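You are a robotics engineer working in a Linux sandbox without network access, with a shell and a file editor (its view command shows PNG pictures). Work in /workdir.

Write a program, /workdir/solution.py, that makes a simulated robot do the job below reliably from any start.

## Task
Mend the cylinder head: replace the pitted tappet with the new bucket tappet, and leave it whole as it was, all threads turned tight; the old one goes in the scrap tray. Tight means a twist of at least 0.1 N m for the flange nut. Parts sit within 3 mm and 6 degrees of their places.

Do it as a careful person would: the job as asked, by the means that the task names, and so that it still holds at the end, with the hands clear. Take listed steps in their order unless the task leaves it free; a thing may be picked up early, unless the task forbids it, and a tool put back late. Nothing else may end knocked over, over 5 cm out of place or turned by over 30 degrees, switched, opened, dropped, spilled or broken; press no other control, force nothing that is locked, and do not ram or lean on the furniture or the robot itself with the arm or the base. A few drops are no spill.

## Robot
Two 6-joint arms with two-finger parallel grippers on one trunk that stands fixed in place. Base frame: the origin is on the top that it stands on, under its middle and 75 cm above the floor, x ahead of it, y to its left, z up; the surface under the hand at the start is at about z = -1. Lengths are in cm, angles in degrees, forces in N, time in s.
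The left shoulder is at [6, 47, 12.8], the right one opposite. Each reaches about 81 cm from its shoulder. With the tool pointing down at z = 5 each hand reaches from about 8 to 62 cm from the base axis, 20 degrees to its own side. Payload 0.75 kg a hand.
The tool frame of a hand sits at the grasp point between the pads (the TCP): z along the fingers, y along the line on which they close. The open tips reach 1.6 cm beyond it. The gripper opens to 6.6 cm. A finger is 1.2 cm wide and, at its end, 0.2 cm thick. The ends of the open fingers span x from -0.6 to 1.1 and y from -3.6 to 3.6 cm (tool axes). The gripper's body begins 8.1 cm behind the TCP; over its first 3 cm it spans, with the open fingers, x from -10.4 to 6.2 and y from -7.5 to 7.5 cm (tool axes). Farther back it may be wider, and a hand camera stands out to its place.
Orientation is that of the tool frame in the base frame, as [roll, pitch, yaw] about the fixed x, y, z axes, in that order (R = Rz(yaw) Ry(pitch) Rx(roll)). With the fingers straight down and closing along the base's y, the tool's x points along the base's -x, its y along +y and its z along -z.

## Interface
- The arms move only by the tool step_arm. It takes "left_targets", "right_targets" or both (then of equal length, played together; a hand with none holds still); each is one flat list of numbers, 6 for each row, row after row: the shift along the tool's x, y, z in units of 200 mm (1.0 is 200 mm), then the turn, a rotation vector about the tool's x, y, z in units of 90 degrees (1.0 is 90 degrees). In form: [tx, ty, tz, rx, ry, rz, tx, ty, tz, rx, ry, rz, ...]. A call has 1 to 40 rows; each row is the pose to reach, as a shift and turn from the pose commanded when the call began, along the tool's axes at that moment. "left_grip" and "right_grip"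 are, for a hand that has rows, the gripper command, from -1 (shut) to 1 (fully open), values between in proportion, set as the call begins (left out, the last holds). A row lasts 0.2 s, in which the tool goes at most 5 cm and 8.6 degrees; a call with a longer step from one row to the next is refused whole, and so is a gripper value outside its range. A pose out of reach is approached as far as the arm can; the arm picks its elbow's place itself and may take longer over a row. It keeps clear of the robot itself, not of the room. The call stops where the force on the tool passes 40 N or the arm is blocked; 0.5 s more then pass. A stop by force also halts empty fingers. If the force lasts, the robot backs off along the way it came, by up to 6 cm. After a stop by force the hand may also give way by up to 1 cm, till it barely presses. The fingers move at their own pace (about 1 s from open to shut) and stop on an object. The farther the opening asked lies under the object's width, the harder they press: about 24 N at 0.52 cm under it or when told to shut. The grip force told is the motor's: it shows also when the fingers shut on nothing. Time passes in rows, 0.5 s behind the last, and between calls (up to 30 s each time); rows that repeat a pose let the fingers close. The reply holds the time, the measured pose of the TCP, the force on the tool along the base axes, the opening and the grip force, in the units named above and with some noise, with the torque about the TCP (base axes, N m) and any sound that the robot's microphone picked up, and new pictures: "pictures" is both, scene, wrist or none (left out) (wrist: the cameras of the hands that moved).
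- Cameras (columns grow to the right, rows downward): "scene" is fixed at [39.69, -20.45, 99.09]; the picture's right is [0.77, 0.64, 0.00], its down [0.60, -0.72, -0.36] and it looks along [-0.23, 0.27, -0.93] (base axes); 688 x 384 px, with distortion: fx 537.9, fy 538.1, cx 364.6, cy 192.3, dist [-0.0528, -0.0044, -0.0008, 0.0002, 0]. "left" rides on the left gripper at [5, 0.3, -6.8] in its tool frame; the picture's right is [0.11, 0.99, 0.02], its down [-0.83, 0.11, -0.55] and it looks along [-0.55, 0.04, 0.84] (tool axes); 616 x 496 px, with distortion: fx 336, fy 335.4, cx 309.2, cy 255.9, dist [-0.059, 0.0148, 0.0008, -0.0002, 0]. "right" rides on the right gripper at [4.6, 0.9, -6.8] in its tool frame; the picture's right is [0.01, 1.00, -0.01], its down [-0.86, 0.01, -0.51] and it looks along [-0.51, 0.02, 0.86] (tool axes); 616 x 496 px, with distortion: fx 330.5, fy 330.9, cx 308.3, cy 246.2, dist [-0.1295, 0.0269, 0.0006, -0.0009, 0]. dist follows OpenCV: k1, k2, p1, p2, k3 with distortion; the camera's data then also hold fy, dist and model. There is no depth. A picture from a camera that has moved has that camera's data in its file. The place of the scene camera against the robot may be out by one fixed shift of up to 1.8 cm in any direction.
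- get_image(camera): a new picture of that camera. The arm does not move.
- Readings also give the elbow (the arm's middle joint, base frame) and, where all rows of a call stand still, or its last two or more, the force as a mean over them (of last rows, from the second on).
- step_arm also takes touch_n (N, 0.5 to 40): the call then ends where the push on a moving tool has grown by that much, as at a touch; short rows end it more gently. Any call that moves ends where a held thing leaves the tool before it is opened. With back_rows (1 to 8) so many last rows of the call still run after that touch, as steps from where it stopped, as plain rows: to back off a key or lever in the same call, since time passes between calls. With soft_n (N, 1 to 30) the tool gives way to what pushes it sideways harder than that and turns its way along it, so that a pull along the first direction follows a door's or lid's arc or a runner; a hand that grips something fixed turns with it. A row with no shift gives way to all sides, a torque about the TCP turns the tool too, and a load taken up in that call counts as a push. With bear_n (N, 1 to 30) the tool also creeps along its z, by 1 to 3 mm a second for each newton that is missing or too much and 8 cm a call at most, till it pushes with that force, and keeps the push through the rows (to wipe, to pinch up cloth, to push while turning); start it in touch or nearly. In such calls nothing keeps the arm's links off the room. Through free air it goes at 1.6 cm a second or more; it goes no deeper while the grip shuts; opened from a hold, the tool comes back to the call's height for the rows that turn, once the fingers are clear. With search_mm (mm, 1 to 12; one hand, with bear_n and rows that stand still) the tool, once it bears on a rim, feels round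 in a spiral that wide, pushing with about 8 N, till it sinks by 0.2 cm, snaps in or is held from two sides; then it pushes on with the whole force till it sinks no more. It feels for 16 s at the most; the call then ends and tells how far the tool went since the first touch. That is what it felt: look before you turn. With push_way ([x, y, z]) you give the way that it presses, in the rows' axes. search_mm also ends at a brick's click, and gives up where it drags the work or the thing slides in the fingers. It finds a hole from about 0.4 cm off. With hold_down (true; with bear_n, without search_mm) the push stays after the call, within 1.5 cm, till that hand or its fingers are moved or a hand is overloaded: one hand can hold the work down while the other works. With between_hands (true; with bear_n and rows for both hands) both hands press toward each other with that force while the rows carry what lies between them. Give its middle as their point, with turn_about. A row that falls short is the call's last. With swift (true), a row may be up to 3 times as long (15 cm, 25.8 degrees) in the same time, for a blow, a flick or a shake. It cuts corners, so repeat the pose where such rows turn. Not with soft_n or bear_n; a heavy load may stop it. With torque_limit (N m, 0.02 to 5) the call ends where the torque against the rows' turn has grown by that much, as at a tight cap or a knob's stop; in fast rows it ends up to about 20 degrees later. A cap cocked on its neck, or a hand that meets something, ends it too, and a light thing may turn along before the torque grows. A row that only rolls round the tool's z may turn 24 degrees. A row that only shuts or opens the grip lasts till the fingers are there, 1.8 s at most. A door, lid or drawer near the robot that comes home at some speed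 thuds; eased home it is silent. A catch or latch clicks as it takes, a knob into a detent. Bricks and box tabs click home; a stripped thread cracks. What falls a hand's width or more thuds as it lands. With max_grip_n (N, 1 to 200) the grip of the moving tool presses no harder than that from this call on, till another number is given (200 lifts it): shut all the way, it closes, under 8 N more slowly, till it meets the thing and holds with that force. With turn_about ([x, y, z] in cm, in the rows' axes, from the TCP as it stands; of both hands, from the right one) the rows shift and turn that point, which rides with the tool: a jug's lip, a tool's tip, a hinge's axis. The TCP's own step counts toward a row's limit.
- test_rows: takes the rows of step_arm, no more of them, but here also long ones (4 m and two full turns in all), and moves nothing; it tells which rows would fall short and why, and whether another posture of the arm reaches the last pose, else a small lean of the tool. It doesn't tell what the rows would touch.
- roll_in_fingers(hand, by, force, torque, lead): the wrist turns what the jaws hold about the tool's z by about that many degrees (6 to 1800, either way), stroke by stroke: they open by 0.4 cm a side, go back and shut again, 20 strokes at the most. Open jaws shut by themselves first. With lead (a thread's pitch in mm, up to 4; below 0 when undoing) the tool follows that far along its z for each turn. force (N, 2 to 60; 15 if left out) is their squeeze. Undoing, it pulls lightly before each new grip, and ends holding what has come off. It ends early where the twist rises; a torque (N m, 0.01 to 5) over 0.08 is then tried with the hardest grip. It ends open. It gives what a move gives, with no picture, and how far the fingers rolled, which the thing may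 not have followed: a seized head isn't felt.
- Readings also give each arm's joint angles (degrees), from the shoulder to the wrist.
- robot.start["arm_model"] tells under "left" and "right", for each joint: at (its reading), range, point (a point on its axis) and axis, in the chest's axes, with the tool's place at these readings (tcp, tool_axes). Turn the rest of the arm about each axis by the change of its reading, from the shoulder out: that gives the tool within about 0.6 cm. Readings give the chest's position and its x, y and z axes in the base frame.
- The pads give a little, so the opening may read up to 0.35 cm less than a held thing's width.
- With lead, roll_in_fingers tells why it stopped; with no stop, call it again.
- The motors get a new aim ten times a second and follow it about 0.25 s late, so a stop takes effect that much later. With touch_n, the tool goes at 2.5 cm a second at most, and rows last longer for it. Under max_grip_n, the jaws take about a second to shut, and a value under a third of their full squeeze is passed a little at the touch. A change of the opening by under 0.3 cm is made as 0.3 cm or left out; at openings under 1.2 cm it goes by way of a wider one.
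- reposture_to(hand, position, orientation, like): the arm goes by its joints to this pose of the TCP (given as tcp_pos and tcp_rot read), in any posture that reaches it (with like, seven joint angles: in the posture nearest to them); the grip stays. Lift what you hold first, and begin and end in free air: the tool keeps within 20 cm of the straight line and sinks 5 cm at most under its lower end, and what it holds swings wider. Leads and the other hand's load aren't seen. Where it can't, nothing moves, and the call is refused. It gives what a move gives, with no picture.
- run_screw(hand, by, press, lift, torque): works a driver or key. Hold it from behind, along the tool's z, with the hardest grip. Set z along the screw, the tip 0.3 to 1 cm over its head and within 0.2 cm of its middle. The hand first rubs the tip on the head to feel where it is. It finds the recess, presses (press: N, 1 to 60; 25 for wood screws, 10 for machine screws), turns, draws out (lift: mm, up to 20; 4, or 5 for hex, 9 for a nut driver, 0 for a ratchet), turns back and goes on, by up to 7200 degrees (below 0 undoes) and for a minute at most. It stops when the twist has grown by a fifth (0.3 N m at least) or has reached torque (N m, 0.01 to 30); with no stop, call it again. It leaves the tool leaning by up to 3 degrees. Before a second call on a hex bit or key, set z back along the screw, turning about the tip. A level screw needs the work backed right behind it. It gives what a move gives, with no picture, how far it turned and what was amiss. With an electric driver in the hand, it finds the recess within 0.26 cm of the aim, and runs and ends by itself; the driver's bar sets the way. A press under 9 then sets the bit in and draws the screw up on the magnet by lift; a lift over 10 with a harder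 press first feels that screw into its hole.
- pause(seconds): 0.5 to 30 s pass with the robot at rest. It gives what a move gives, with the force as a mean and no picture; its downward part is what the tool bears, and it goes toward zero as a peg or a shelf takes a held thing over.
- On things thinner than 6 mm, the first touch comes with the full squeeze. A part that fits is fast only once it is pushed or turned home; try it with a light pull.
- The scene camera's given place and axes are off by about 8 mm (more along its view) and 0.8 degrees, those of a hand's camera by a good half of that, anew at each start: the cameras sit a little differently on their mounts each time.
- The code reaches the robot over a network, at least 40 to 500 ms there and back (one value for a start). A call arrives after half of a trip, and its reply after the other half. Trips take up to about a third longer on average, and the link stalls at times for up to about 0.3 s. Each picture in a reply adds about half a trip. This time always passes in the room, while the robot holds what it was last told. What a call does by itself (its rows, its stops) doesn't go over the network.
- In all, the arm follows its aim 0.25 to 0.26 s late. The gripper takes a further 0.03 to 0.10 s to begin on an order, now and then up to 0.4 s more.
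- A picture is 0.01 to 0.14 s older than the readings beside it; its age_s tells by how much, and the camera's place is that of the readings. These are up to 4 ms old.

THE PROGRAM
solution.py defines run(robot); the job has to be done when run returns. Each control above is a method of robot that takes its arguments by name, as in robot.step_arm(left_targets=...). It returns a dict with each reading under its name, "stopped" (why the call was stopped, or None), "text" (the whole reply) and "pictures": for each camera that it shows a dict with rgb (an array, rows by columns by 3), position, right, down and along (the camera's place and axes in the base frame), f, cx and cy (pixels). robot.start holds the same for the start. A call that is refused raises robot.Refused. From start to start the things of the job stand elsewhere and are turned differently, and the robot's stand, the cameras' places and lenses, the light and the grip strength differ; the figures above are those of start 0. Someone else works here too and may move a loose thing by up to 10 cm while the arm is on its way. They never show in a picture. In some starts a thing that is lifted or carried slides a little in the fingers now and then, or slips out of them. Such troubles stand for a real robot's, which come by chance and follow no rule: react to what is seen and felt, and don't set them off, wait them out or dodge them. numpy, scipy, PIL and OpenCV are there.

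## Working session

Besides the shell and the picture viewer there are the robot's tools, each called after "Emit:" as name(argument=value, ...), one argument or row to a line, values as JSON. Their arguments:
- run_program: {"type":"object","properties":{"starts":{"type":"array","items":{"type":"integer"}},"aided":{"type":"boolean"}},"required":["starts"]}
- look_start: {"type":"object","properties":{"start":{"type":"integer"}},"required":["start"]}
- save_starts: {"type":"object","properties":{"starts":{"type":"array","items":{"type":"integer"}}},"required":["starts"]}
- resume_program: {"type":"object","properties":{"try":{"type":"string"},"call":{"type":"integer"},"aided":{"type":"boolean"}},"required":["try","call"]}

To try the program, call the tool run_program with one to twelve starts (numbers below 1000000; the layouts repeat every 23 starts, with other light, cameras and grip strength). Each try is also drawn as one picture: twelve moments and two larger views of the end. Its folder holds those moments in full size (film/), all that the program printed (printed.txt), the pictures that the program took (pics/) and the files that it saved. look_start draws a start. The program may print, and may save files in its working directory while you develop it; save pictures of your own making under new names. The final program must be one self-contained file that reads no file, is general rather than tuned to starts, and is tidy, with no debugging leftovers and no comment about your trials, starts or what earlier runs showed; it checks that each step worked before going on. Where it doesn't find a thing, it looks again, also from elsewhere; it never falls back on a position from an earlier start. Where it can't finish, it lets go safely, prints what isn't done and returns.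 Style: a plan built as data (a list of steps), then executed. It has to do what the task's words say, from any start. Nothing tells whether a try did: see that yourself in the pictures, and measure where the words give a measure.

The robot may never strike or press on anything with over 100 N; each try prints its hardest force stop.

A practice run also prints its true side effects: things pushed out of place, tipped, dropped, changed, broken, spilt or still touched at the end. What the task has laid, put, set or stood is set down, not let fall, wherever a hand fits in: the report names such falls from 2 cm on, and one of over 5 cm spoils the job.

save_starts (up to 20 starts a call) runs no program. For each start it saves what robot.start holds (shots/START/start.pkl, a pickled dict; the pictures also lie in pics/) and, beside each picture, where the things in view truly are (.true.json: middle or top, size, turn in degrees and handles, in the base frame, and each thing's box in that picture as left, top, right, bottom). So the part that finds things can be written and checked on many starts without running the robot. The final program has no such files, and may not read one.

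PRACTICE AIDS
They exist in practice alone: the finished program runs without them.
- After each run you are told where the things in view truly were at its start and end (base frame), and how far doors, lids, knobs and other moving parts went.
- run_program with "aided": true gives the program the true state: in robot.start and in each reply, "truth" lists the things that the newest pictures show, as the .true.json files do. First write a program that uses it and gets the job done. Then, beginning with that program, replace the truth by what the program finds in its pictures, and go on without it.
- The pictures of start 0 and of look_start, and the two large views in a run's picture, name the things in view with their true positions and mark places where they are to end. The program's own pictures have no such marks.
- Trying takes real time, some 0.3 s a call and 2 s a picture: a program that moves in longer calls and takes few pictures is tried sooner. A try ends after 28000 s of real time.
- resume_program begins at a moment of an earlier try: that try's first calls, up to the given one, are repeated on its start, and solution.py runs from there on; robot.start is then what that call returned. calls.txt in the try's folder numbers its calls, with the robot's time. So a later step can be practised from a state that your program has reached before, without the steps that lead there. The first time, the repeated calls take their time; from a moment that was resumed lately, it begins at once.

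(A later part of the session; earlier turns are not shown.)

```bash
cd /workdir; cat dev/build.sh; cat dev/t9.py; cat dev/harness.py
```

```text
#!/bin/sh
cd /workdir; cat src/*.py dev/harness.py > dev/lib.py; cat dev/lib.py "$@" > solution.py; python3 -m py_compile solution.py
from data import *
import time
lib.trace=lambda *a: print(*[round(float(x),2) if isinstance(x,(float,np.floating)) else x for x in a])
for k in map(int,sys.argv[1:]):
    job,T=layout(k); print('layout',k)
    t=time.time(); new=job.add_part('new tappet',TAPPET,0,0,1); new.state=LOST; job.candidates(job.views,new,TAPPET.rests[:1],[15,0],[35,48]); print('t',round(time.time()-t))
    for arm in job.arms:
        for name,rest in (('first bearing cap',2),('first nut',1)):
            part=job.parts[name]; part.pose=shifted(part.lying(*part.kind.rests[rest])[0],[20,25*arm.sign,job.head.bench]); H=part.waist_holds(); h=H[tilt_of(H).argmax()]
            arm.load,arm.in_hand,part.state=part,inv(h),HELD; job.free_place(arm,arm); arm.load=None

# ---- development harness
import pickle, os, time, sys, types, traceback
np.set_printoptions(precision=2, suppress=True, linewidth=200, legacy='1.25')
_CALLS=[0]; _LOG=[]
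def trace(*a):
    with open('trace.txt','a') as f: print(f'[{_CALLS[0]}]',*[round(float(x),2) if isinstance(x,(float,np.floating)) else x for x in a],file=f)
class Counting:
    def __init__(s,robot): s.r=robot; s.start=robot.start; s.Refused=robot.Refused
    def __getattr__(s,name):
        f=getattr(s.r,name)
        def g(**k):
            try: r=f(**k)
            except s.r.Refused as e:
                trace('REFUSED',name,e); raise
            _CALLS[0]+=1
            h=k.get('hand') or ('left' if 'left_targets' in k else 'right')
            _LOG.append((_CALLS[0],name,k,{a:b for a,b in r.items() if a!='pictures'}))
            with open('raw.txt','a') as o:
                print(_CALLS[0],name,h,{a:(round(b,2) if isinstance(b,float) else b) for a,b in k.items() if 'targets' not in a},r.get('clock'),*[r.get(f'{h}_{n}') for n in('tcp_pos','tcp_rot','contact_force','torque','opening','grasp_force')],r.get('stopped'),
                  [l for l in r['text'].split('\n') if not l.startswith(('left_','right_','clock','chest','left joints allow','right joints allow'))],file=o)
            return r
        return g
class _P(pickle.Pickler):
    def persistent_id(s,o):
        if isinstance(o,Counting): return 'robot'
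        if isinstance(o,Kind): return 'g:'+[n for n in('NUT','CAP','TAPPET','SHAFT') if globals()[n] is o][0]
        if isinstance(o,types.FunctionType) and '<locals>' in o.__qualname__: return 'none'
        if isinstance(o,(type,types.FunctionType)) and globals().get(o.__name__) is o and o.__module__==View.__module__: return 'g:'+o.__name__
        if isinstance(o,np.ndarray) and o.dtype==np.float32 and o.size>100000 and o.ndim>=2 and o.min()>=0 and 20<o.max()<=255.1 and o.shape[2:] in((),(3,)): return ('im',cv2.imencode('.png',np.round(o).astype(np.uint8))[1].tobytes())
class _U(pickle.Unpickler):
    robot=None
    def persistent_load(s,k):
        if isinstance(k,tuple): return cv2.imdecode(np.frombuffer(k[1],np.uint8),-1).astype(np.float32)
        return s.robot if k=='robot' else None if k=='none' else globals()[k[2:]]
def save_state(job,name=None):
    with open(name or f'state_{_CALLS[0]}.pkl','wb') as f: _P(f).dump((job,_CALLS[0]))
def load_state(path,robot=None):
    u=_U(open(path,'rb')); u.robot=robot; job,_CALLS[0]=u.load(); return job
def truth(reply,name,near=None):
    t=reply.get('truth') or []
    if isinstance(t,dict): t=t.get('things',[])
    t=[x for x in t if x['name']==name]
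    if near is not None: t=sorted(t,key=lambda x:norm(np.array(x['centre'])-near))[:1]
    return [(x['centre'],x['yaw'],x.get('tilt')) for x in t]
def dump_log():
    pickle.dump(_LOG,open('log.pkl','wb'))

_VIEWS=[]; _JOB=[None]; _TRUE={}
_NAMES={'nut':'flange nut','cap':'cam bearing cap','aft':'camshaft','new':'bucket tappet','pit':'pitted tappet'}
def _tn(n): return _NAMES[n[:3] if 'tappet' in n else n[-3:]]
def trace_job(job): _JOB[0]=job
def trace_view(v):
    a=v.arm; _VIEWS.append((_CALLS[0],a.side,v.pose,v.tool,v.opening,a.eye,a.load and a.load.name,a.in_hand,{n:(p.pose,p.state) for n,p in _JOB[0].parts.items()}))
def trace_survey(job):
    T={}
    for l in _LOG:
        for t in l[3].get('truth') or []:
            if 'centre' in t: T[t['name'],tuple(t['centre'])]=t
    h=job.head; trace('head',h.position,h.yaw,h.size,'tray',job.bench.tray)
    taps=np.array([t['centre'] for t in T.values() if 'tappet' in t['name'] and t['centre'][2]>5])
    if len(taps):
        caps=np.array([t['centre'] for t in T.values() if 'cap' in t['name']]); nuts=np.array([t['centre'] for t in T.values() if 'nut' in t['name']])
        P=np.r_[taps,caps,nuts]; L=h.local(P); M=np.array([[x,0] for x in SEATS+BEARINGS]+[[b,y] for b in BEARINGS for y in(-STUD_SPAN,STUD_SPAN)])
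        m=M[norm(L[:,None,:2]-M,axis=2).argmin(1)]@[1,1j]; g,o=np.polyfit(m,P[:,:2]@[1,1j],1)
        z=np.mean([taps[:,2].mean()-(TAPPET_TOP-1.265)*h.size,caps[:,2].mean()-(CAP_TOP-.865)*h.size])
        _TRUE['T']=frame(h.position,h.axes)@inv(frame([o.real,o.imag,z],turn('z',np.degrees(np.angle(g)))))
        trace('true shaft yaw',[t['yaw'] for t in T.values() if t['name']=='camshaft'],'true size',abs(g))
    save_state(job,'survey.pkl')
def trace_part(tag,job,view,part,pose,*more):
    h=job.head; c=carry(pose,np.array([-1.585,0,.17])*part.size if part.kind is SHAFT else -part.height/2*UP); out=[]
    if h.covers(c) and part.home is not None: out=['home',h.axes.T@(pose-part.home)[:3,3]]
    else: out=['at',c]
    out+=['tilt',round(between(pose[:3,2],UP),1)]
    if 'T' in _TRUE:
        t=truth(view.arm.reply,_tn(part.name),carry(inv(_TRUE['T']),c))
        if t:
            e=view.tool[:3,:3].T@(c-carry(_TRUE['T'],t[0][0])); dy=wrap(yaw_of(pose)-t[0][1]-yaw_of(_TRUE['T'])-30*(part.kind is NUT),60 if part.kind is NUT else 360)
            out+=['ERR',e,round(dy) if part.kind is not TAPPET else '','ttilt',t[0][2]]
    trace(tag,part.name,*out,*more)
_run=run
def run(robot):
    robot=Counting(robot)
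    try: _run(robot)
    except Exception: trace('CRASH',traceback.format_exc()); print(traceback.format_exc()[-300:])
    finally:
        dump_log(); pickle.dump(_VIEWS,open('views.pkl','wb')); trace('END cpu',time.process_time())
```

```bash
cd /workdir; cat src/10_geometry.py src/20_view.py src/30_arm.py
```

```text
"""Replace the pitted tappet of a cylinder head.

The holes in the head's deck and the fingertips, both seen by the hand cameras, tell where the hands truly are.
Lengths are in cm, angles in degrees unless they are joint vectors (radians), poses are 4 x 4 matrices.
"""
from contextlib import suppress
from dataclasses import dataclass
from functools import partial
from itertools import combinations, permutations, product

import cv2
import numpy as np
from numpy.linalg import inv, norm
from scipy import ndimage
from scipy.spatial.transform import Rotation


class Trouble(Exception):
    """A step did not have the effect it should have."""


MISHAPS = (Trouble, ArithmeticError, LookupError, ValueError, cv2.error)
FITTED, UNSEATED, HELD, LOOSE, LOST = "fitted", "unseated", "held", "loose", "lost"


# ---------------------------------------------------------------------------------------------------- geometry

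UP = np.array([0.0, 0.0, 1.0])
FLAT = np.array([1.0, 1.0, 0.0])


def rotation(vector):
    return cv2.Rodrigues(np.asarray(vector, float))[0]


def rotation_vector(matrix):
    return Rotation.from_matrix(matrix).as_rotvec()


def turn(axis, degrees):
    return rotation(np.eye(3)["xyz".index(axis)] * np.radians(degrees))


def frame(position=(0, 0, 0), axes=np.eye(3)):
    pose = np.eye(4)
    pose[:3, :3], pose[:3, 3] = axes, position
    return pose


def nudge(values):
    """The pose made of a shift and a rotation vector in degrees."""
    return frame(values[:3], rotation(np.radians(values[3:])))


def shifted(pose, shift):
    return frame(pose[:3, 3] + shift, pose[:3, :3])


def down(yaw=0.0, lean=0.0):
    """Tool axes with the fingers down; a positive lean brings the camera over the fingertips."""
    return turn("z", yaw) @ np.diag([-1.0, 1.0, -1.0]) @ turn("y", lean)


def carry(pose, points):
    return np.asarray(points, float) @ pose[:3, :3].T + pose[:3, 3]


def carry_each(poses, points):
    return np.einsum("nij,kj->nki", poses[:, :3, :3], points) + poses[:, None, :3, 3]


def unit(vectors):
    return vectors / (norm(vectors, axis=-1, keepdims=True) + 1e-12)


def wrap(degrees, period=360.0):
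    return (degrees + period / 2) % period - period / 2


def bearing(vector):
    return np.degrees(np.arctan2(vector[1], vector[0]))


def yaw_of(pose):
    return wrap(bearing(pose[:3, 1]) - 90)


def between(a, b):
    """The angle between unit vectors."""
    return np.degrees(np.arccos(np.clip((a * b).sum(axis=-1), -1, 1)))


def tilt_of(pose):
    return between(pose[..., :3, 2], UP)


def fallen(pose):
    return tilt_of(pose) > 45


def askew(a, b):
    return np.degrees(norm(rotation_vector(a[:3, :3] @ b[:3, :3].T)))


def straight(start, goal, pace=3.0):
    """Poses in even steps on the straight way to a goal."""
    shift, twist = goal[:3, 3] - start[:3, 3], rotation_vector(goal[:3, :3] @ start[:3, :3].T)
    count = int(max(norm(shift) / pace, askew(start, goal) / 6)) + 1
    return [frame(start[:3, 3] + part * shift, rotation(part * twist) @ start[:3, :3])
            for part in np.linspace(0, 1, count + 1)[1:]]


def circle(count):
    angles = np.arange(count) * 2 * np.pi / count
    return np.c_[np.cos(angles), np.sin(angles), np.zeros(count)]


def grid(*ranges):
    return np.stack(np.meshgrid(*ranges, indexing="ij"), axis=-1).astype(float)


def block_distance(points, block):
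    beyond = np.abs(points[..., :2] - block[:2]) - block[2:4]
    aside = norm(np.maximum(beyond, 0), axis=-1) + np.minimum(beyond.max(axis=-1), 0) - block[4]
    above = points[..., 2] - block[5]
    return np.hypot(np.maximum(aside, 0), np.maximum(above, 0)) + np.minimum(np.maximum(aside, above), 0)


def rod_distance(points, start, end, radius):
    way = np.subtract(end, start)
    part = np.clip((points - start) @ way / (way @ way), 0, 1)
    return norm(points - start - part[..., None] * way, axis=-1) - radius


def adjust(residuals, spread, start=None, rounds=6):
    """Robust Gauss-Newton fit. Residuals are in units of their noise; each value has a zero-mean prior."""
    spread = np.asarray(spread, float)
    values = np.zeros(len(spread)) if start is None else np.array(start, float)
    for _ in range(rounds):
        errors = residuals(values)
        slopes = np.array([(residuals(values + step) - errors) / 1e-4 for step in 1e-4 * np.eye(len(values))])
        weight = np.ones(len(errors))
        for _ in range(8):
            normal = (slopes * weight) @ slopes.T + np.diag(spread ** -2)
            change = -np.linalg.solve(normal, slopes @ (weight * errors) + values / spread ** 2)
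            weight = 1 / (1 + ((errors + change @ slopes) / 2) ** 2)
        values = values + change
        if np.abs(change).max() < 2e-3:
            break
    return values


# ---------------------------------------------------------------------------------------------------- pictures

class View:
    """A picture with the pose of its camera."""

    def __init__(self, picture):
        self.colour = cv2.GaussianBlur(picture["rgb"].astype(np.float32), (0, 0), 0.7)
        self.grey = self.colour.mean(axis=2)
        self.focal = np.array([picture["f"], picture.get("fy", picture["f"])])
        self.centre = np.array([picture["cx"], picture["cy"]])
        self.lens = np.array(picture.get("dist", np.zeros(5)), float)
        axes = Rotation.from_matrix(np.c_[picture["right"], picture["down"], picture["along"]]).as_matrix()
        self.pose = frame(picture["position"], axes)
        self.covered = np.zeros(self.grey.shape, np.uint8)
        self.arm = self.joints = self.tool = self.opening = self.head = None

    def project(self, points, pose=None):
        pose = self.pose if pose is None else pose
        local = (np.asarray(points, float) - pose[:3, 3]) @ pose[:3, :3]
        x, y = np.moveaxis(local[..., :2] / np.maximum(local[..., 2:], 0.01), -1, 0)
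        r2 = np.minimum(x * x + y * y, 2.5)
        k1, k2, p1, p2, k3 = self.lens
        gain = 1 + r2 * (k1 + r2 * (k2 + r2 * k3)) + 2 * p1 * y + 2 * p2 * x
        bent = np.stack([x * gain + p2 * r2, y * gain + p1 * r2], axis=-1)
        return np.where((r2 < 2.5)[..., None], bent * self.focal + self.centre, -999.0)

    def rays(self, pixels):
        pixels = np.asarray(pixels, float)
        matrix = np.array([[self.focal[0], 0, self.centre[0]], [0, self.focal[1], self.centre[1]], [0, 0, 1]])
        flat = cv2.undistortPointsIter(pixels.reshape(-1, 1, 2), matrix, self.lens, None, None,
                                       (cv2.TERM_CRITERIA_COUNT, 20, 0))[:, 0]
        return (np.c_[flat, np.ones(len(flat))] @ self.pose[:3, :3].T).reshape(pixels.shape[:-1] + (3,))

    def on_level(self, pixels, height):
        rays = self.rays(pixels)
        return self.pose[:3, 3] + rays * (height - self.pose[2, 3]) / np.minimum(rays[..., 2:], -1e-3)

    def holds(self, pixels, margin=2):
        return ((pixels >= margin) & (pixels <= np.array(self.grey.shape[::-1]) - 1 - margin)).all(axis=-1)

    def sample(self, pixels, image=None):
        image = self.grey if image is None else image
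        flat = np.asarray(pixels, np.float32).reshape(-1, 2)
        sheet = np.resize(flat, (len(flat) // 1024 + 1, 1024, 2))
        values = cv2.remap(image, sheet, None, cv2.INTER_LINEAR, borderMode=cv2.BORDER_REPLICATE)
        return values.reshape(-1, *image.shape[2:])[:len(flat)].reshape(pixels.shape[:-1] + image.shape[2:])

    def outline(self, points, tangents, pose=None):
        """Pixels of edge points and their normals, which point outward for an outline that runs anticlockwise."""
        pixels = self.project(points, pose)
        along = unit(self.project(points + 0.01 * tangents, pose) - pixels)
        return pixels, along[..., ::-1] * [-1, 1]

    def edges(self, pixels, normals, reach, sign=0):
        """The strongest edge along each normal (sign 1: lighter outside, 0: any change of colour), and its strength."""
        steps = np.arange(-reach - 1, reach + 1.01, 0.5)
        lines = pixels[:, None] + steps[:, None] * normals[:, None]
        along = normals[:, None, ::-1] * [1, -1]
        profile = self.sample(np.array([lines - along, lines, lines + along]), self.colour).mean(axis=0)
        slope = profile[:, 2:] - profile[:, :-2]
        slope = sign * slope.mean(axis=2) if sign else np.sqrt((slope ** 2).mean(axis=2))
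        best = slope[:, 1:-1].argmax(axis=1) + 1
        before, peak, after = (slope[np.arange(len(best)), best + k] for k in (-1, 0, 1))
        bend = np.minimum(before - 2 * peak + after, -1e-6)
        offset = steps[best + 1] + np.clip(0.25 * (before - after) / bend, -0.5, 0.5)
        return pixels + offset[:, None] * normals, np.where((peak >= before) & (peak >= after), peak, 0.0)

    def edge_maps(self, slack):
        """For each of 12 directions, how clearly an edge with that normal passes within slack pixels."""
        light = np.log(self.colour + 25)
        slopes = cv2.Sobel(light, -1, 1, 0) + 1j * cv2.Sobel(light, -1, 0, 1)
        squared = (slopes ** 2).mean(axis=2)
        power, angle = np.abs(squared), np.angle(squared)
        clarity = power / (0.05 + 0.7 * power + 0.3 * cv2.dilate(power, np.ones((3, 3))))
        spread = cv2.getStructuringElement(cv2.MORPH_ELLIPSE, (2 * slack + 1,) * 2)
        return np.array([cv2.dilate(clarity * np.maximum(0, 3 * np.cos(angle - k * np.pi / 6) - 2), spread)
                         for k in range(12)])

    def cover(self, points):
        """Leave out the pixels within the outline of some points."""
        pixels = self.project(points)
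        pixels = pixels[pixels[:, 0] > -999].astype(np.int32)
        if len(pixels):
            cv2.fillConvexPoly(self.covered, cv2.convexHull(pixels), 255)

    def shows(self, pixels):
        """Whether pixels lie in the picture and clear of the hand."""
        return self.holds(pixels) & (self.sample(pixels, self.covered) == 0)


def dark_discs(view, height, radius):
    """Pixels of the centres of all whole dark discs of about that radius on a level."""
    ground = cv2.morphologyEx(view.grey, cv2.MORPH_CLOSE, np.ones((61, 61), np.uint8))
    dark = (view.grey < 0.55 * ground).astype(np.uint8)
    ring, found = circle(24), []
    for contour in cv2.findContours(dark, cv2.RETR_LIST, cv2.CHAIN_APPROX_NONE)[0]:
        if not 12 <= len(contour) <= 250:
            continue
        rim = view.on_level(contour[:, 0], height)
        centre = (rim.max(axis=0) + rim.min(axis=0)) / 2
        spokes = norm(rim - centre, axis=1)
        size = spokes.mean()
        if not 0.6 * radius < size < 1.3 * radius or spokes.std() > 0.2 * radius:
            continue
        for reach in (3, 2):
            pixels, normals = view.outline(centre + size * ring, np.cross(UP, ring))
            spokes = norm(view.on_level(view.edges(pixels, normals, reach, 1)[0], height) - centre, axis=1)
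            fit = np.linalg.lstsq(ring + UP, spokes, rcond=None)[0]
            centre, size = centre + fit * [1, 1, 0], fit[2]
        rough = np.abs(spokes - (ring + UP) @ fit).max() / size
        inside = view.sample(view.project(centre + 0.45 * size * ring)).max()
        outside = np.percentile(view.sample(view.project(centre + 1.4 * size * ring)), 30)
        if view.holds(pixels).all() and rough < 0.09 and abs(size / radius - 1) < 0.2 and inside < 0.6 * outside:
            found.append(view.project(centre))
    return np.array(found).reshape(-1, 2)


def polyline(corners, spacing, trim=0.12):
    """Points and tangents along straight edges, kept off the corners."""
    points, tangents = [], []
    for a, b in zip(corners[:-1], corners[1:]):
        parts = np.linspace(trim, 1 - trim, max(3, round(norm(b - a) / spacing)))
        points.append(a + parts[:, None] * (b - a))
        tangents.append(np.tile(unit(b - a), (len(parts), 1)))
    return np.vstack(points), np.vstack(tangents)


# ---------------------------------------------------------------------------------------------------- arms

OPEN = 6.6
TIP = 1.6
PAD = np.array([0.3, 0.0, TIP - 0.45])
# Outline of a fingertip as its camera sees it, in tool axes with y counted from the gripping face.
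FINGER = np.array([[1.16, 0.88, 0], [0.845, 0.166, TIP], [0.845, 0, TIP], [-0.152, 0, TIP], [-0.717, 0.15, 0]])


def pad_at(point, yaw, lean):
    """The pose of the tool that has a point between the ends of its pads."""
    return frame(point, down(yaw, lean)) @ frame(-PAD)


def finger_edges(opening):
    parts = polyline(FINGER[:2], 0.16), polyline(FINGER[2:], 0.16)
    points = np.vstack([part[0] for part in parts]) + [0, opening / 2, 0]
    tangents = np.vstack([part[1] for part in parts])
    return np.r_[points, points * [1, -1, 1]], np.r_[tangents, tangents * [-1, 1, -1]]


def finger_mask(view, eye):
    """The pixels that the fingers cover."""
    back = np.linspace(0, 3.4, 18)[:, None]
    outline = np.r_[FINGER[1] + back[::-1] * (FINGER[0] - FINGER[1]), FINGER[2:3],
                    FINGER[3] + back * (FINGER[4] - FINGER[3])] + [0, view.opening / 2, 0]
    mask = np.zeros(view.grey.shape, np.uint8)
    for side in (-1, 1):
        pixels = view.project(outline * [1, side, 1], eye)
        pixels = pixels[pixels[:, 0] > -999]
        beyond = [pixels[-1] + [0, 900], pixels[0] + [900 * side, 900], pixels[0] + [900 * side, 0]]
        cv2.fillPoly(mask, [np.r_[pixels, beyond].astype(np.int32)], 255)
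    return cv2.dilate(mask, np.ones((5, 5)))


class Chain:
    """The kinematics of one arm."""
    USED = [0, 1, 3, 4, 5, 6]

    def __init__(self, model, chest):
        self.zero = np.radians(np.array(model["at"])[self.USED])
        self.limits = np.radians(np.array(model["range"])[self.USED])
        self.points = np.array(model["point"])[self.USED] + chest
        self.axes = unit(np.array(model["axis"])[self.USED])
        self.tool = frame(model["tcp"] + chest, Rotation.from_matrix(np.array(model["tool_axes"]).T).as_matrix())

    def links(self, joints):
        poses = [np.eye(4)]
        for axis, point, angle in zip(self.axes, self.points, joints - self.zero):
            axes = rotation(axis * angle)
            poses.append(poses[-1] @ frame(point - axes @ point, axes))
        return poses[1:]

    def pose(self, joints):
        return self.links(joints)[-1] @ self.tool

    def solve(self, goal, joints, still=()):
        """Joints for a pose; with some joints kept still, the position goes before the orientation."""
        joints = joints.copy()
        weight = np.repeat([1.0, 2.0 if still else 20.0], 3)
        free = [j for j in range(6) if j not in still]
        for _ in range(40):
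            links = self.links(joints)
            pose = links[-1] @ self.tool
            axes = np.array([link[:3, :3] @ axis for link, axis in zip(links, self.axes)])
            levers = pose[:3, 3] - np.array([carry(link, point) for link, point in zip(links, self.points)])
            slopes = (np.c_[np.cross(axes, levers), axes] * weight)[free]
            error = np.r_[goal[:3, 3] - pose[:3, 3], rotation_vector(goal[:3, :3] @ pose[:3, :3].T)] * weight
            step = np.linalg.solve(slopes @ slopes.T + 0.01 * np.eye(len(free)), slopes @ error)
            joints[free] += step * min(1.0, 0.3 / (np.abs(step).max() + 1e-12))
            if np.abs(step).max() < 1e-5:
                break
        return joints

    def strain(self, poses):
        """How near poses bring the arm to its limits: 0 at ease, 1 at a limit."""
        shoulder, elbow, wrist = self.points[[1, 2, 4]]
        fingers, closing = poses[:, :3, 2], poses[:, :3, 1]
        reach = poses[:, :3, 3] - norm(self.tool[:3, 3] - wrist) * fingers - shoulder
        stretch = norm(reach, axis=1) / (norm(elbow - shoulder) + norm(wrist - elbow))
        slope = np.arcsin(unit(reach)[:, 2:]) - np.arccos(np.minimum(stretch, 1))[:, None]
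        forearm = np.cos(slope) * unit(reach * FLAT) + np.sin(slope) * UP
        hinge = unit(np.cross(forearm, fingers))
        bend, roll = between(forearm, fingers), between(hinge, closing)
        twist = between(hinge, unit(np.cross(UP, reach)))
        body = carry_each(poses, grid([-4.3, 4.3], [-7.5, 0, 7.5], [-7]).reshape(-1, 3))
        gap = rod_distance(body, shoulder * FLAT, shoulder - 2 * UP, 9.0).min(axis=1)
        return np.max([0 * bend, (stretch - 0.88) / 0.105, (bend - 105) / 19, (35 - bend) / 25, (roll - 140) / 30,
                       (twist - 50) / 70, (22 - norm(reach * FLAT, axis=1)) / 10, 1 - gap / 2.5], axis=0) ** 4


class Arm:
    """One arm, moved by its true pose: the readings corrected by joint offsets and by the newest look."""
    SHOULDER = 1
    LEAST_MOVE = np.radians([0.03, 0.05, 0.05, 0.08, 0.06, 0.3])

    def __init__(self, robot, side):
        self.robot, self.side = robot, side
        self.chain = Chain(robot.start["arm_model"][side], np.array(robot.start["chest position"]))
        self.base = self.chain.points[self.SHOULDER]
        self.sign = np.sign(self.base[1])
        self.play = np.radians([0.14, 1.05, 0.42, 0.15, 0.2, 0.17])
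        self.wound = np.zeros(6)
        self.bias, self.fix = np.zeros(6), np.eye(4)
        self.eye = self.told_eye = self.view = None
        self.load = self.in_hand = self.held_width = None
        self.take(robot.start)

    @property
    def pose(self):
        return self.fix @ self.chain.pose(self.joints + self.bias)

    @property
    def position(self):
        return self.pose[:3, 3]

    @property
    def yaw(self):
        return yaw_of(self.pose)

    @property
    def push(self):
        return self.reading("contact_force")[2]

    @property
    def keeps_aim(self):
        return "commanded pose is now the measured" not in self.reply["text"]

    def reading(self, name):
        return np.array(self.reply[f"{self.side}_{name}"])

    def take(self, reply):
        self.reply = reply
        read = frame(self.reading("tcp_pos"), Rotation.from_euler("xyz", self.reading("tcp_rot"), True).as_matrix())
        self.joints = self.chain.solve(read, np.radians(self.reading("joint angles")[Chain.USED]))
        self.opening = float(self.reading("opening"))
        self.view = View(reply["pictures"][self.side]) if self.side in (reply.get("pictures") or {}) else None
        if self.view:
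            if self.eye is None:
                self.eye = self.told_eye = inv(read) @ self.view.pose
            self.view.arm, self.view.joints, self.view.opening = self, self.joints, self.opening
            self.place_view(self.view, self.fix)
        if self.load:
            self.load.pose = self.pose @ self.in_hand
            if self.opening < self.held_width - 0.7:
                part, self.load = self.load, None
                part.state = LOST
                raise Trouble(f"the {part.name} slipped out of the fingers")
        return reply

    def place_view(self, view, fix=np.eye(4)):
        view.tool = fix @ self.chain.pose(view.joints + self.bias)
        view.pose, view.covered = view.tool @ self.eye, finger_mask(view, self.eye)

    def joints_for(self, goal, near=None, still=()):
        near = self.joints if near is None else near
        return self.chain.solve(inv(self.fix) @ goal, near + self.bias, still) - self.bias

    def send(self, steps, grip=None, look=False, **options):
        rows = [np.r_[step[:3, 3] / 20, np.degrees(rotation_vector(step[:3, :3])) / 90] for step in steps]
        options[f"{self.side}_targets"] = [round(float(value), 6) for value in np.ravel(rows)]
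        if grip is not None:
            options[f"{self.side}_grip"] = float(np.clip(2 * grip / OPEN - 1, -1, 1))
        if look:
            options["pictures"] = "wrist"
        try:
            return self.take(self.robot.step_arm(**options))
        except self.robot.Refused as refusal:
            raise Trouble(f"a move of the {self.side} arm was refused ({refusal})") from refusal

    def stay(self, rows=1, **options):
        before = self.joints
        reply = self.send([np.eye(4)] * rows, **options)
        self.wound = (self.wound + before - self.joints) * self.keeps_aim
        return reply

    def follow(self, poses, still=(), pressing=False, **options):
        """Go through poses, a row for each, leading each joint by the play that its friction leaves."""
        while len(poses) > 38:
            reply, poses = self.follow(poses[:30], grip=options.get("grip")), poses[30:]
            if reply["stopped"]:
                return reply
        first, count = self.joints, len(poses)
        joints, wound, aims = first, self.wound, []
        for pose in poses:
            change = self.joints_for(pose, joints, still) - joints
            moving = np.abs(change) * count > self.LEAST_MOVE
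            wound = np.where(moving, np.sign(change) * self.play, np.clip(wound, -self.play / 2, self.play / 2))
            if count > 1 and not aims:
                aims.append(self.chain.pose(joints + wound))
            joints = joints + change
            aims.append(self.chain.pose(joints + wound))
        reply = self.send(inv(self.chain.pose(first + self.wound)) @ np.array(aims + aims[-1:]), **options)
        left = joints + wound - self.joints
        moved = moving & ((np.abs(self.joints - first) > np.radians(0.1)) | (count > 3))
        if not self.keeps_aim:
            self.wound = np.zeros(6)
        elif pressing and not reply["stopped"]:
            self.wound = left
        else:
            if count <= 2 and not reply["stopped"]:
                reversed_now = moved & (np.sign(wound) * self.wound < -0.2 * self.play)
                learnt = np.clip(left * np.sign(wound), 0.3 * self.play, 1.7 * self.play + 0.002)
                self.play = np.where(reversed_now, 0.85 * self.play + 0.15 * learnt, self.play)
            self.wound = np.where(moved, np.sign(wound) * self.play, np.clip(left, -self.play, self.play))
        return reply

    def move(self, goal, pace=3.0, **options):
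        """Go straight to a pose; the shoulder, which has the most play, takes no part in a slight move."""
        slight = (abs(self.joints_for(goal) - self.joints)[self.SHOULDER] < np.radians(0.45)
                  and norm(goal[:3, 3] - self.position) < 5)
        return self.follow(straight(self.pose, goal, pace), (self.SHOULDER,) if slight else (), **options)

    def arc(self, start, goal, height, pull):
        """Poses on a way round the shoulder that keeps over a height and never overwinds the wrist."""
        ends = []
        for pose in (start, goal):
            reach = (pose[:3, 3] - self.base) * FLAT
            heading = wrap(bearing(reach) + 45 * self.sign) - 45 * self.sign
            axes = turn("z", -heading) @ pose[:3, :3]
            tilt = np.degrees(rotation_vector(axes @ down(yaw_of(axes)).T))
            ends.append(np.r_[heading, yaw_of(axes), norm(reach), max(pose[2, 3], height), tilt])
        change = ends[1] - ends[0]
        length = norm([np.radians(change[0]) * max(end[2] for end in ends), abs(change[2]) + 3 * pull, change[3]])
        poses = []
        for part in np.linspace(0, 1, int(max(length / 3, (abs(change[:2].sum()) + norm(change[4:])) / 6)) + 2):
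            heading, yaw, radius, level, *tilt = ends[0] + part * change
            poses.append(frame(self.base * FLAT, turn("z", heading))
                         @ frame([radius - pull * np.sin(np.pi * part), 0, level], rotation(np.radians(tilt)) @ down(yaw)))
        return poses

    def spin(self, degrees, rise=0.0, pace=23.9, **options):
        """Set the grip, then roll about the tool's axis, anticlockwise as seen from above."""
        parts = np.linspace(0, 1, int(np.ceil(abs(degrees) / pace)) + 1)
        steps = [frame([0, 0, -rise * part], turn("z", -degrees * part)) for part in parts]
        aim = self.chain.pose(self.joints + self.wound) @ steps[-1]
        reply = self.send(steps, **options)
        self.wound = np.clip(self.chain.solve(aim, self.joints) - self.joints, -self.play, self.play) * self.keeps_aim
        return reply

    def settle(self, goal, within=0.06, height=0.2, tries=6):
        """Repeat a short move until the tool rests close enough to the goal, or on something above it."""
        for _ in range(tries):
            miss = goal[:3, 3] - self.position
            if miss[2] < 0 and self.push > 24:
                self.move(shifted(self.pose, 0.1 * UP))
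                break
            if norm(miss[:2]) < within and abs(miss[2]) < height and askew(goal, self.pose) < 0.6 + 10 * within:
                break
            self.move(goal)
```

```bash
cd /workdir; cat src/40_head.py src/45_shapes.py
```

```text
# ---------------------------------------------------------------------------------------------------- the head

# The head's proportions: origin in the middle of its deck, x along the camshaft. Its size is measured anew.
HOLES = grid([-11.9, -5.853, 5.853, 11.9], [-4.194, 4.194], [0]).reshape(-1, 3)
HOLE_RADIUS = 0.535
DECK_HEIGHT = 9.19
RIM = np.array([13.88, 6.05, 0.82])
SEATS = [-10.435, -6.733, -1.854, 1.854, 6.733, 10.435]
BEARINGS = [-4.29, 4.29]
STUD_SPAN, STUD_TOP = 2.14, 5.31
TAPPET_TOP, AXIS_HEIGHT, CAP_TOP, NUT_TOP = 1.06, 2.575, 4.41, 5.63


class Head:
    """Where the cylinder head stands and how large it is."""

    def __init__(self, position, yaw, size=1.0):
        self.position, self.yaw, self.size = np.array(position, float), yaw, size
        self.axes = turn("z", yaw)

    def at(self, *point):
        return self.position + self.size * np.asarray(point if len(point) > 1 else point[0], float) @ self.axes.T

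    def local(self, points):
        return (np.asarray(points) - self.position) @ self.axes / self.size

    @property
    def bench(self):
        return self.position[2] - DECK_HEIGHT * self.size

    def covers(self, points, margin=0.0):
        return (np.abs(self.local(points))[..., :2] < RIM[:2] + margin).all(axis=-1)

    def hides(self, points, eye):
        """Whether the head's body stands between points and an eye."""
        start = self.local(points)
        way = self.local(eye) - start + 1e-9
        parts = np.sort([([*-RIM[:2], -DECK_HEIGHT - 1] - start) / way, ([*RIM[:2], -0.1] - start) / way], axis=0)
        return np.maximum(parts[0].max(axis=-1), 0) < parts[1].min(axis=-1)


def spot_head(view, deck):
    """The head as its pattern of holes shows it, or None."""
    pixels = dark_discs(view, deck, HOLE_RADIUS)
    if len(pixels) < 5:
        return None
    spots, model = view.on_level(pixels[:14], deck) @ [1, 1j, 0], HOLES @ [1, 1j, 0]
    guesses = []
    for (a, b), (i, j) in product(combinations(spots, 2), permutations(model, 2)):
        gain = (a - b) / (i - j)
        if abs(abs(gain) - 1) < 0.22 and gain.imag >= 0:
            gaps = np.abs((a + gain * (model - i))[:, None] - spots).min(axis=1)
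            guesses.append((np.maximum(0, 1 - gaps ** 2).sum(), a - gain * i, gain))
    score, origin, gain = max(guesses, key=lambda guess: guess[0], default=(0, 0, 0))
    return Head([origin.real, origin.imag, deck], np.degrees(np.angle(gain)), abs(gain)) if score > 4.2 else None


def match_holes(view, head, slack):
    """Which holes the view shows, and their pixels; slack is how far the camera's pose may be out."""
    pixels = dark_discs(view, head.position[2], HOLE_RADIUS * head.size)
    if not len(pixels):
        return np.zeros(0, int), pixels
    offsets = view.on_level(pixels, head.position[2]) - head.at(HOLES)[:, None]
    shifts = [shift for shift in offsets.reshape(-1, 3) if norm(shift) < slack] or [np.zeros(3)]
    gaps = max((norm(offsets - shift, axis=2) for shift in shifts),
               key=lambda gaps: np.maximum(0, 0.5 * slack - gaps.min(axis=1)).sum())
    holes = np.nonzero(gaps.min(axis=1) < 0.5 * slack)[0]
    return holes, pixels[gaps.argmin(axis=1)[holes]]


def fit_fingers(arm, views):
    """Find the open fingertips in the mean of several views; gives their residuals for a camera mount."""
    picture = {"rgb": np.mean([view.colour for view in views], axis=0), "f": views[0].focal[0],
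               "fy": views[0].focal[1], "cx": views[0].centre[0], "cy": views[0].centre[1], "dist": views[0].lens,
               **dict(zip(("right", "down", "along", "position"), arm.told_eye[:3].T))}
    view = View(picture)
    points, tangents = finger_edges(views[0].opening)
    normals = view.outline(points, tangents)[1]
    across, deep = np.arange(-1.5, 1.51, 0.1), np.arange(-1.8, 1.81, 0.2)
    shifts = grid(across, across, deep).reshape(-1, 3)
    trial = view.project(points - (shifts @ view.pose[:3, :3].T)[:, None])
    soft = np.log(cv2.GaussianBlur(view.grey, (0, 0), 1.5) + 10)
    contrast = (view.sample(trial + 3 * normals, soft) - view.sample(trial - 3 * normals, soft)).mean(axis=1)
    mount = np.r_[shifts[contrast.argmax()], np.zeros(3)]

    def residuals(values):
        return ((view.project(points, view.pose @ nudge(values)) - edge) * normals).sum(axis=1)[strength > 4] / 0.4

    for reach in (5, 2):
        pixels, normals = view.outline(points, tangents, view.pose @ nudge(mount))
        edge, strength = view.edges(pixels, normals, reach, 1)
        mount = adjust(residuals, Calibration.MOUNT_SPREAD, mount)
    if np.sum(np.abs(residuals(mount)) < 2) < 0.7 * len(points):
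        raise Trouble(f"the {arm.side} camera does not show its fingertips")
    return mount, residuals


class Calibration:
    """Fits the head, the arms' joint offsets and the cameras' mounts to all sightings of holes and fingers."""
    MOUNT_SPREAD = [0.4, 0.4, 0.6, 0.4, 0.4, 0.4]
    JOINT_SPREAD = [1.5, 0.6, 0.6, 3.0, 2.0, 3.0]

    def __init__(self, head):
        self.first = head
        self.values = np.zeros(5)
        self.arms, self.fingers, self.sightings = [], [], []

    def add_arm(self, arm, views):
        mount, residuals = fit_fingers(arm, views)
        self.arms.append(arm)
        self.fingers.append(residuals)
        self.values = np.r_[self.values, np.zeros(6), mount]
        arm.eye = arm.told_eye @ nudge(mount)

    def head(self, values):
        return Head(self.first.position + values[:3], self.first.yaw + values[3], 1 + values[4])

    def residuals(self, values):
        holes = self.head(values).at(HOLES)
        own = values[5:].reshape(-1, 2, 6)
        errors = [fingers(mount) for fingers, (_, mount) in zip(self.fingers, own)]
        for view, seen, pixels in self.sightings:
            bias, mount = own[self.arms.index(view.arm)]
            pose = view.arm.chain.pose(view.joints + np.radians(bias)) @ view.arm.told_eye @ nudge(mount)
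            errors.append((view.project(holes[seen], pose) - pixels).ravel() / 0.4)
        return np.concatenate(errors)

    def solve(self):
        spread = [5, 5, 2, 10, 0.03] + (self.JOINT_SPREAD + self.MOUNT_SPREAD) * len(self.arms)
        self.values = adjust(self.residuals, spread, self.values)
        for arm, (bias, mount) in zip(self.arms, self.values[5:].reshape(-1, 2, 6)):
            arm.bias, arm.eye, arm.fix = np.radians(bias), arm.told_eye @ nudge(mount), np.eye(4)
        return self.head(self.values)


# ---------------------------------------------------------------------------------------------------- loose parts

class Shape:
    """The form of a part, made of convex prisms; its origin is in the middle of its top face."""

    def __init__(self, size):
        self.size = size
        self.points, self.tangents, self.faces = np.zeros((0, 3)), np.zeros((0, 3)), np.zeros((0, 2, 3))
        self.solids = []

    def edge(self, points, tangents, faces=np.zeros((2, 3))):
        """Add an edge; one between two given faces of a round side shows only where it is the outline."""
        self.points, self.tangents = np.r_[self.points, self.size * points], np.r_[self.tangents, tangents]
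        self.faces = np.r_[self.faces, np.broadcast_to(faces, (len(points), 2, 3))]
        return self

    def keep(self, chosen):
        self.points, self.tangents, self.faces = self.points[chosen], self.tangents[chosen], self.faces[chosen]

    def ring(self, points):
        return self.edge(points, unit(np.roll(points, -1, axis=0) - np.roll(points, 1, axis=0)))

    def prism(self, corners, reach, spacing):
        reach = np.array(reach, float)
        sides = unit(np.cross(np.roll(corners, -1, axis=0) - corners, reach))
        sides *= np.sign(sides[0] @ (corners[0] - corners.mean(axis=0)))
        normals = np.r_[sides, [-unit(reach), unit(reach)]]
        self.solids.append((normals, self.size * (normals * np.r_[corners, corners[:1], corners[:1] + reach]).sum(1)))
        rounded = len(corners) > 8
        for end in (corners, corners + reach):
            self.ring(end) if rounded else self.edge(*polyline(np.r_[end, end[:1]], spacing))
        for k, corner in enumerate(corners if norm(reach) > 0.5 else []):
            self.edge(*polyline([corner, corner + reach], spacing), sides[[k - 1, k]] * rounded)
        return self

    def seen(self, pose, view):
        """The edge points and tangents, in the part's axes, that neither the part nor the head hides from a view."""
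        sight = carry(inv(pose), view.pose[:3, 3]) - self.points
        index = np.nonzero(np.einsum("nkj,nj->nk", self.faces, sight).prod(axis=1) <= 0)[0]
        for normals, offsets in self.solids:
            rate = sight[index] @ normals.T + 1e-9
            part = (offsets - 0.02 - self.points[index] @ normals.T) / rate
            index = index[np.where(rate > 0, part, 1).min(axis=1) <= np.where(rate < 0, part, 0).max(axis=1)]
        if view.head:
            index = index[~view.head.hides(carry(pose, self.points[index]), view.pose[:3, 3])]
        return self.points[index], self.tangents[index]


def edge_scores(view, maps, shape, pose, shifts, most=2000):
    """How well the edges of a shape, moved by each of the shifts, agree with a view at so many points at the most."""
    points, tangents = (each[::len(each) // most + 1] for each in shape.seen(pose, view))
    points = carry(pose, points)
    normals = view.outline(points, tangents @ pose[:3, :3].T)[1]
    direction = np.round(bearing(normals.T) / 15).astype(int) % 12
    pixels = view.project(points + shifts[:, None])
    shown = view.shows(pixels)
    column, row = np.moveaxis(np.round(pixels).astype(int) * shown[..., None], -1, 0)
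    return (maps[direction, row, column] * shown).sum(axis=1) / np.maximum(shown.sum(axis=1), 10 + 0.5 * len(points))


def search(views, shape, poses, spots, promise, tolerance=0.0):
    """Likely poses of a part, best first: it lies in one of the poses, moved to a promising one of a grid of spots."""
    step = norm(spots[1, 0] - spots[0, 0])
    flat = spots.reshape(-1, 3)
    tiles = np.unique(np.floor((flat - flat[0]) / 5) @ [1000, 1, 0.1], return_inverse=True)[1]
    total, best, kinds = np.zeros(spots.shape[:2]), np.zeros(len(flat)), np.zeros(len(flat), int)
    for view in views:
        distance = view.pose[2, 3] - flat[:, 2].min()
        maps = view.edge_maps(int(np.clip(0.7 * step * view.focal[0] / distance, 2, 4)))
        pixels = view.project(flat + poses[0][:3, 3])
        likely = promise(flat, view)
        shown = view.shows(pixels) & (likely > 0.15)
        busy = shown & (view.sample(pixels, cv2.blur(maps.max(axis=0) ** 2, (81, 81))) > 0.04)
        scores = np.zeros((len(poses), len(flat)))
        for tile in np.unique(tiles[busy]):
            index = np.nonzero(busy & (tiles == tile))[0]
            middle = flat[index].mean(axis=0)
            scores[:, index] = [edge_scores(view, maps, shape, shifted(pose, middle), flat[index] - middle, 90)
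                                for pose in poses]
        scores += 0.3 * (likely - 0.6)
        kinds, best = np.where(scores.max(axis=0) > best, scores.argmax(axis=0), kinds), np.maximum(best, scores.max(0))
        near = ndimage.maximum_filter(scores.max(axis=0).reshape(total.shape), 2 * round(tolerance / step) + 1)
        total += shown.reshape(total.shape) * np.maximum(near - 0.55, -0.15)
    peaks = (total == ndimage.maximum_filter(total, round(1.5 / step))) & (total > 0)
    labels, count = ndimage.label(peaks)
    places = ndimage.maximum_position(best, labels.ravel(), range(1, count + 1)) if count else []
    found = [(total.flat[place[0]], shifted(poses[kinds[place]], flat[place])) for place in places]
    return sorted(found, key=lambda item: -item[0])


def fit_shape(view, shape, pose, spread, axes=np.eye(3)):
    """Draw a pose onto a view's edges and tell how well it agrees; spread is how far it may shift and turn."""
    def moved(values):
        return pivot @ nudge(values) @ inv(pivot) @ pose

    pivot, values = frame(pose[:3, 3], axes), np.zeros(6)
    for reach in (4, 2, 1.5):
        points, tangents = shape.seen(moved(values), view)
        pixels, normals = view.outline(carry(moved(values), points), tangents @ moved(values)[:3, :3].T)
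        edge, strength = view.edges(pixels, normals, reach)
        weight = view.shows(pixels) * strength / (strength + 8) / (0.2 + 0.15 * reach)
        values = adjust(lambda v: ((view.project(carry(moved(v), points)) - edge) * normals).sum(axis=1) * weight,
                        spread, values, rounds=2)
    return moved(values), edge_scores(view, view.edge_maps(1), shape, moved(values), np.zeros((1, 3)))[0]


def best_match(view, shape, poses, shifts, penalty=0.0):
    """The one of all poses, each moved by each shift, that agrees best with a view."""
    maps = view.edge_maps(3)
    scores = np.array([edge_scores(view, maps, shape, pose, shifts) for pose in poses]) - penalty
    pose, shift = np.unravel_index(scores.argmax(), scores.shape)
    return shifted(poses[pose], shifts[shift])


def nut_shape(size):
    shape = Shape(size).prism(0.74 * circle(6), [0, 0, -1.08], 0.25)
    shape.prism(0.835 * circle(28) - 1.08 * UP, [0, 0, -0.14], 0.25)
    return shape.ring(0.415 * circle(12)).ring(0.415 * circle(12) - 1.22 * UP)


def cap_shape(size):
    corners = np.array([[1, 1, 0], [-1, 1, 0], [-1, -1, 0], [1, -1, 0]]) * [0.816, 2.96, 0]
    shape, sole = Shape(size).prism(corners, [0, 0, -1.73], 0.3), -1.73 * UP
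    shape.keep(norm((shape.points / size - sole)[:, 1:], axis=1) > 1.055)
    arch = np.array([turn("x", angle) @ UP for angle in range(-75, 76, 15)])
    for side in (-1, 1):
        shape.edge(arch * [0, 1.055, 0.96] + sole + [0.816 * side, 0, 0], np.cross([1, 0, 0], arch))
        shape.edge(*polyline(sole + [[-0.816, 1.055 * side, 0], [0.816, 1.055 * side, 0]], 0.3))
        bore = 0.43 * circle(14) + [0, STUD_SPAN * side, 0]
        shape.ring(bore).ring(bore + sole)
    return shape


def tappet_shape(size):
    shape = Shape(size).prism(1.44 * circle(32) - 0.08 * UP, [0, 0, -2.37], 0.5)
    return shape.ring(1.37 * circle(32)).ring(1.37 * circle(32) - 2.53 * UP)


def shaft_shape(size):
    """The camshaft with its origin on the axis between the bearings and its flange toward -x."""
    ring, fine, along = circle(24)[:, ::-1], circle(360)[:, ::-1], np.array([1.0, 0, 0])
    shape = Shape(size)
    for radius, start, end in ((1.06, -14.52, 12.6), (1.86, -15.77, -14.52), (1.38, -5.56, -5.28), (1.38, 5.28, 5.56)):
        shape.prism(radius * ring + start * along, (end - start) * along, 0.3)
    for seat, angle in zip(SEATS, (-120, 0, 120) * 2):
        support = np.maximum(1.44, 0.6 + 1.6 * fine @ turn("x", angle) @ UP)
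        lobe = ring / (ring @ fine.T / support).max(axis=1, keepdims=True)
        shape.prism(lobe + (seat - 0.663) * along, 1.326 * along, 0.4)
    return shape


@dataclass(frozen=True)
class Kind:
    """How parts of one kind are built and handled."""
    form: object
    block: tuple    # half length, half width, rounding and top of an upright block round it
    height: float   # of its origin above the bench
    period: int     # the turn after which it is gripped alike
    width: float    # between the fingers
    opening: float  # of the fingers as they come down beside it
    depth: float    # of the fingertips under its origin
    aside: float    # of its origin along the tool's x
    entry: float    # how far above its place it first meets the head
    lean: int       # the most that the tool may lean when it fits the part
    waist: float    # how far under its origin it is gripped when it has fallen over
    rests: tuple    # its tilt and its turn about its own axis on each face that it can lie on


NUT = Kind(nut_shape, (0, 0, 0.85, 0), 1.22, 60, 1.28, 2.5, 0.75, 0.0, 0.9, 0, 0.9, ((0, 0), (96, 30), (180, 0)))
CAP = Kind(cap_shape, (0.82, 2.96, 0, 0), 1.73, 180, 5.92, OPEN, 1.2, 0.3, 2.63, 16, 0.87, ((0, 0), (90, 0), (180, 0)))
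TAPPET = Kind(tappet_shape, (0, 0, 1.45, 0), 2.53, 15, 2.88, 4.1, 0.78, 0.3, 1.47, 24, 1.27, ((0, 0), (90, 0)))
SHAFT = Kind(shaft_shape, (13.8, 0, 2.0, 2.05), 1.6, 180, 2.12, 4.4, 1.0, 0.2, 1.0, 16, 0.0, ((0, 0),))
LEANS = (0, -5, 5, -10, 10, -16, 16, -24, 24, -33, 33)
STEEPEST_LEAN = max(LEANS)


class Part:
    """A loose part: where it belongs and where it was last known to be."""

    def __init__(self, name, kind, size, home):
        self.name, self.kind, self.size, self.shape = name, kind, size, kind.form(size)
        self.waist = -kind.waist * size * UP
        self.home = self.pose = home
        self.state = FITTED
        self.misses = []

    @property
    def position(self):
        return self.pose[:3, 3]

    @property
    def height(self):
        return self.kind.height * self.size

    @property
    def round(self):
        return self.kind.period < 180

    def note_miss(self):
        """It could not be taken from where it was thought to be; a spot that fails twice is not tried again."""
        self.misses.append(carry(self.pose, self.waist))
        self.state = LOST

    def laid(self, spot, axes):
        """Its pose when it has these axes and touches a level, with its waist over a spot of that level."""
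        lowest = [((self.shape.points - self.waist) @ up).min() for up in (UP, axes[2])]
        return frame(spot + (self.height + self.waist[2] + lowest[0] - lowest[1]) * UP, axes) @ frame(-self.waist)

    def lying(self, tilt, twist):
        """The poses in which it can lie on a face, over the origin."""
        span = 360 if tilt % 180 or self.kind is SHAFT else self.kind.period
        step = {CAP: 7.5, SHAFT: 3}.get(self.kind, 15)
        return [self.laid(np.zeros(3), turn("z", yaw_of(self.pose) + yaw) @ turn("y", tilt) @ turn("z", twist))
                for yaw in np.arange(-span / 2, span / 2, step)]

    def swivelled(self, pose):
        """A pose, and others that are turned a little from it about the upright through the waist."""
        step = 3 if not self.round else 0 if self.kind is TAPPET and not fallen(pose) else 12
        waist = carry(pose, self.waist)
        return [frame(waist, turn("z", yaw)) @ frame(-waist) @ pose for yaw in np.unique(step * np.arange(-2, 3))]

    def holds(self, most):
        """Poses of the tool, in the part's axes, that grip it leaning by so much at the most, and their leans."""
        hinge = "x" if self.kind is SHAFT else "y"
        holds = [(down(yaw) @ turn(hinge, lean), TIP - self.kind.depth + 0.004 * abs(lean), lean)
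                 for lean in LEANS if abs(lean) <= most for yaw in range(0, 360, self.kind.period)]
        return (np.array([frame(-axes @ [self.kind.aside, 0, along], axes) for axes, along, _ in holds]),
                np.array([lean for _, _, lean in holds]))

    def waist_holds(self):
        """Poses of the tool, in the part's axes, that grip it as it lies fallen over."""
        if tilt_of(self.pose) < 135:
            yaws = bearing(self.pose[:3, 2]) + np.arange(0, 360, 90 if self.round else 180)
        else:
            yaws = yaw_of(self.pose) + np.arange(0, 360, self.kind.period) + 30 * self.round
        return inv(self.pose) @ [pad_at(carry(self.pose, self.waist), yaw, lean) for lean in LEANS for yaw in yaws]

    def footprint(self):
        """The centres, in the part's axes, and the radius of discs that cover it."""
        length, width, rounding, _ = self.size * np.array(self.kind.block)
        end = [length, 0, 0] if length > width else [0, width, 0]
        return np.linspace(-1, 1, int(max(end)) + 1)[:, None] * end + self.waist, rounding + min(length, width)

    def distance(self, points):
        top = carry(self.pose, self.waist) - self.waist
        return block_distance((points - top) @ turn("z", yaw_of(self.pose)), self.size * np.r_[0, 0, self.kind.block])
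```

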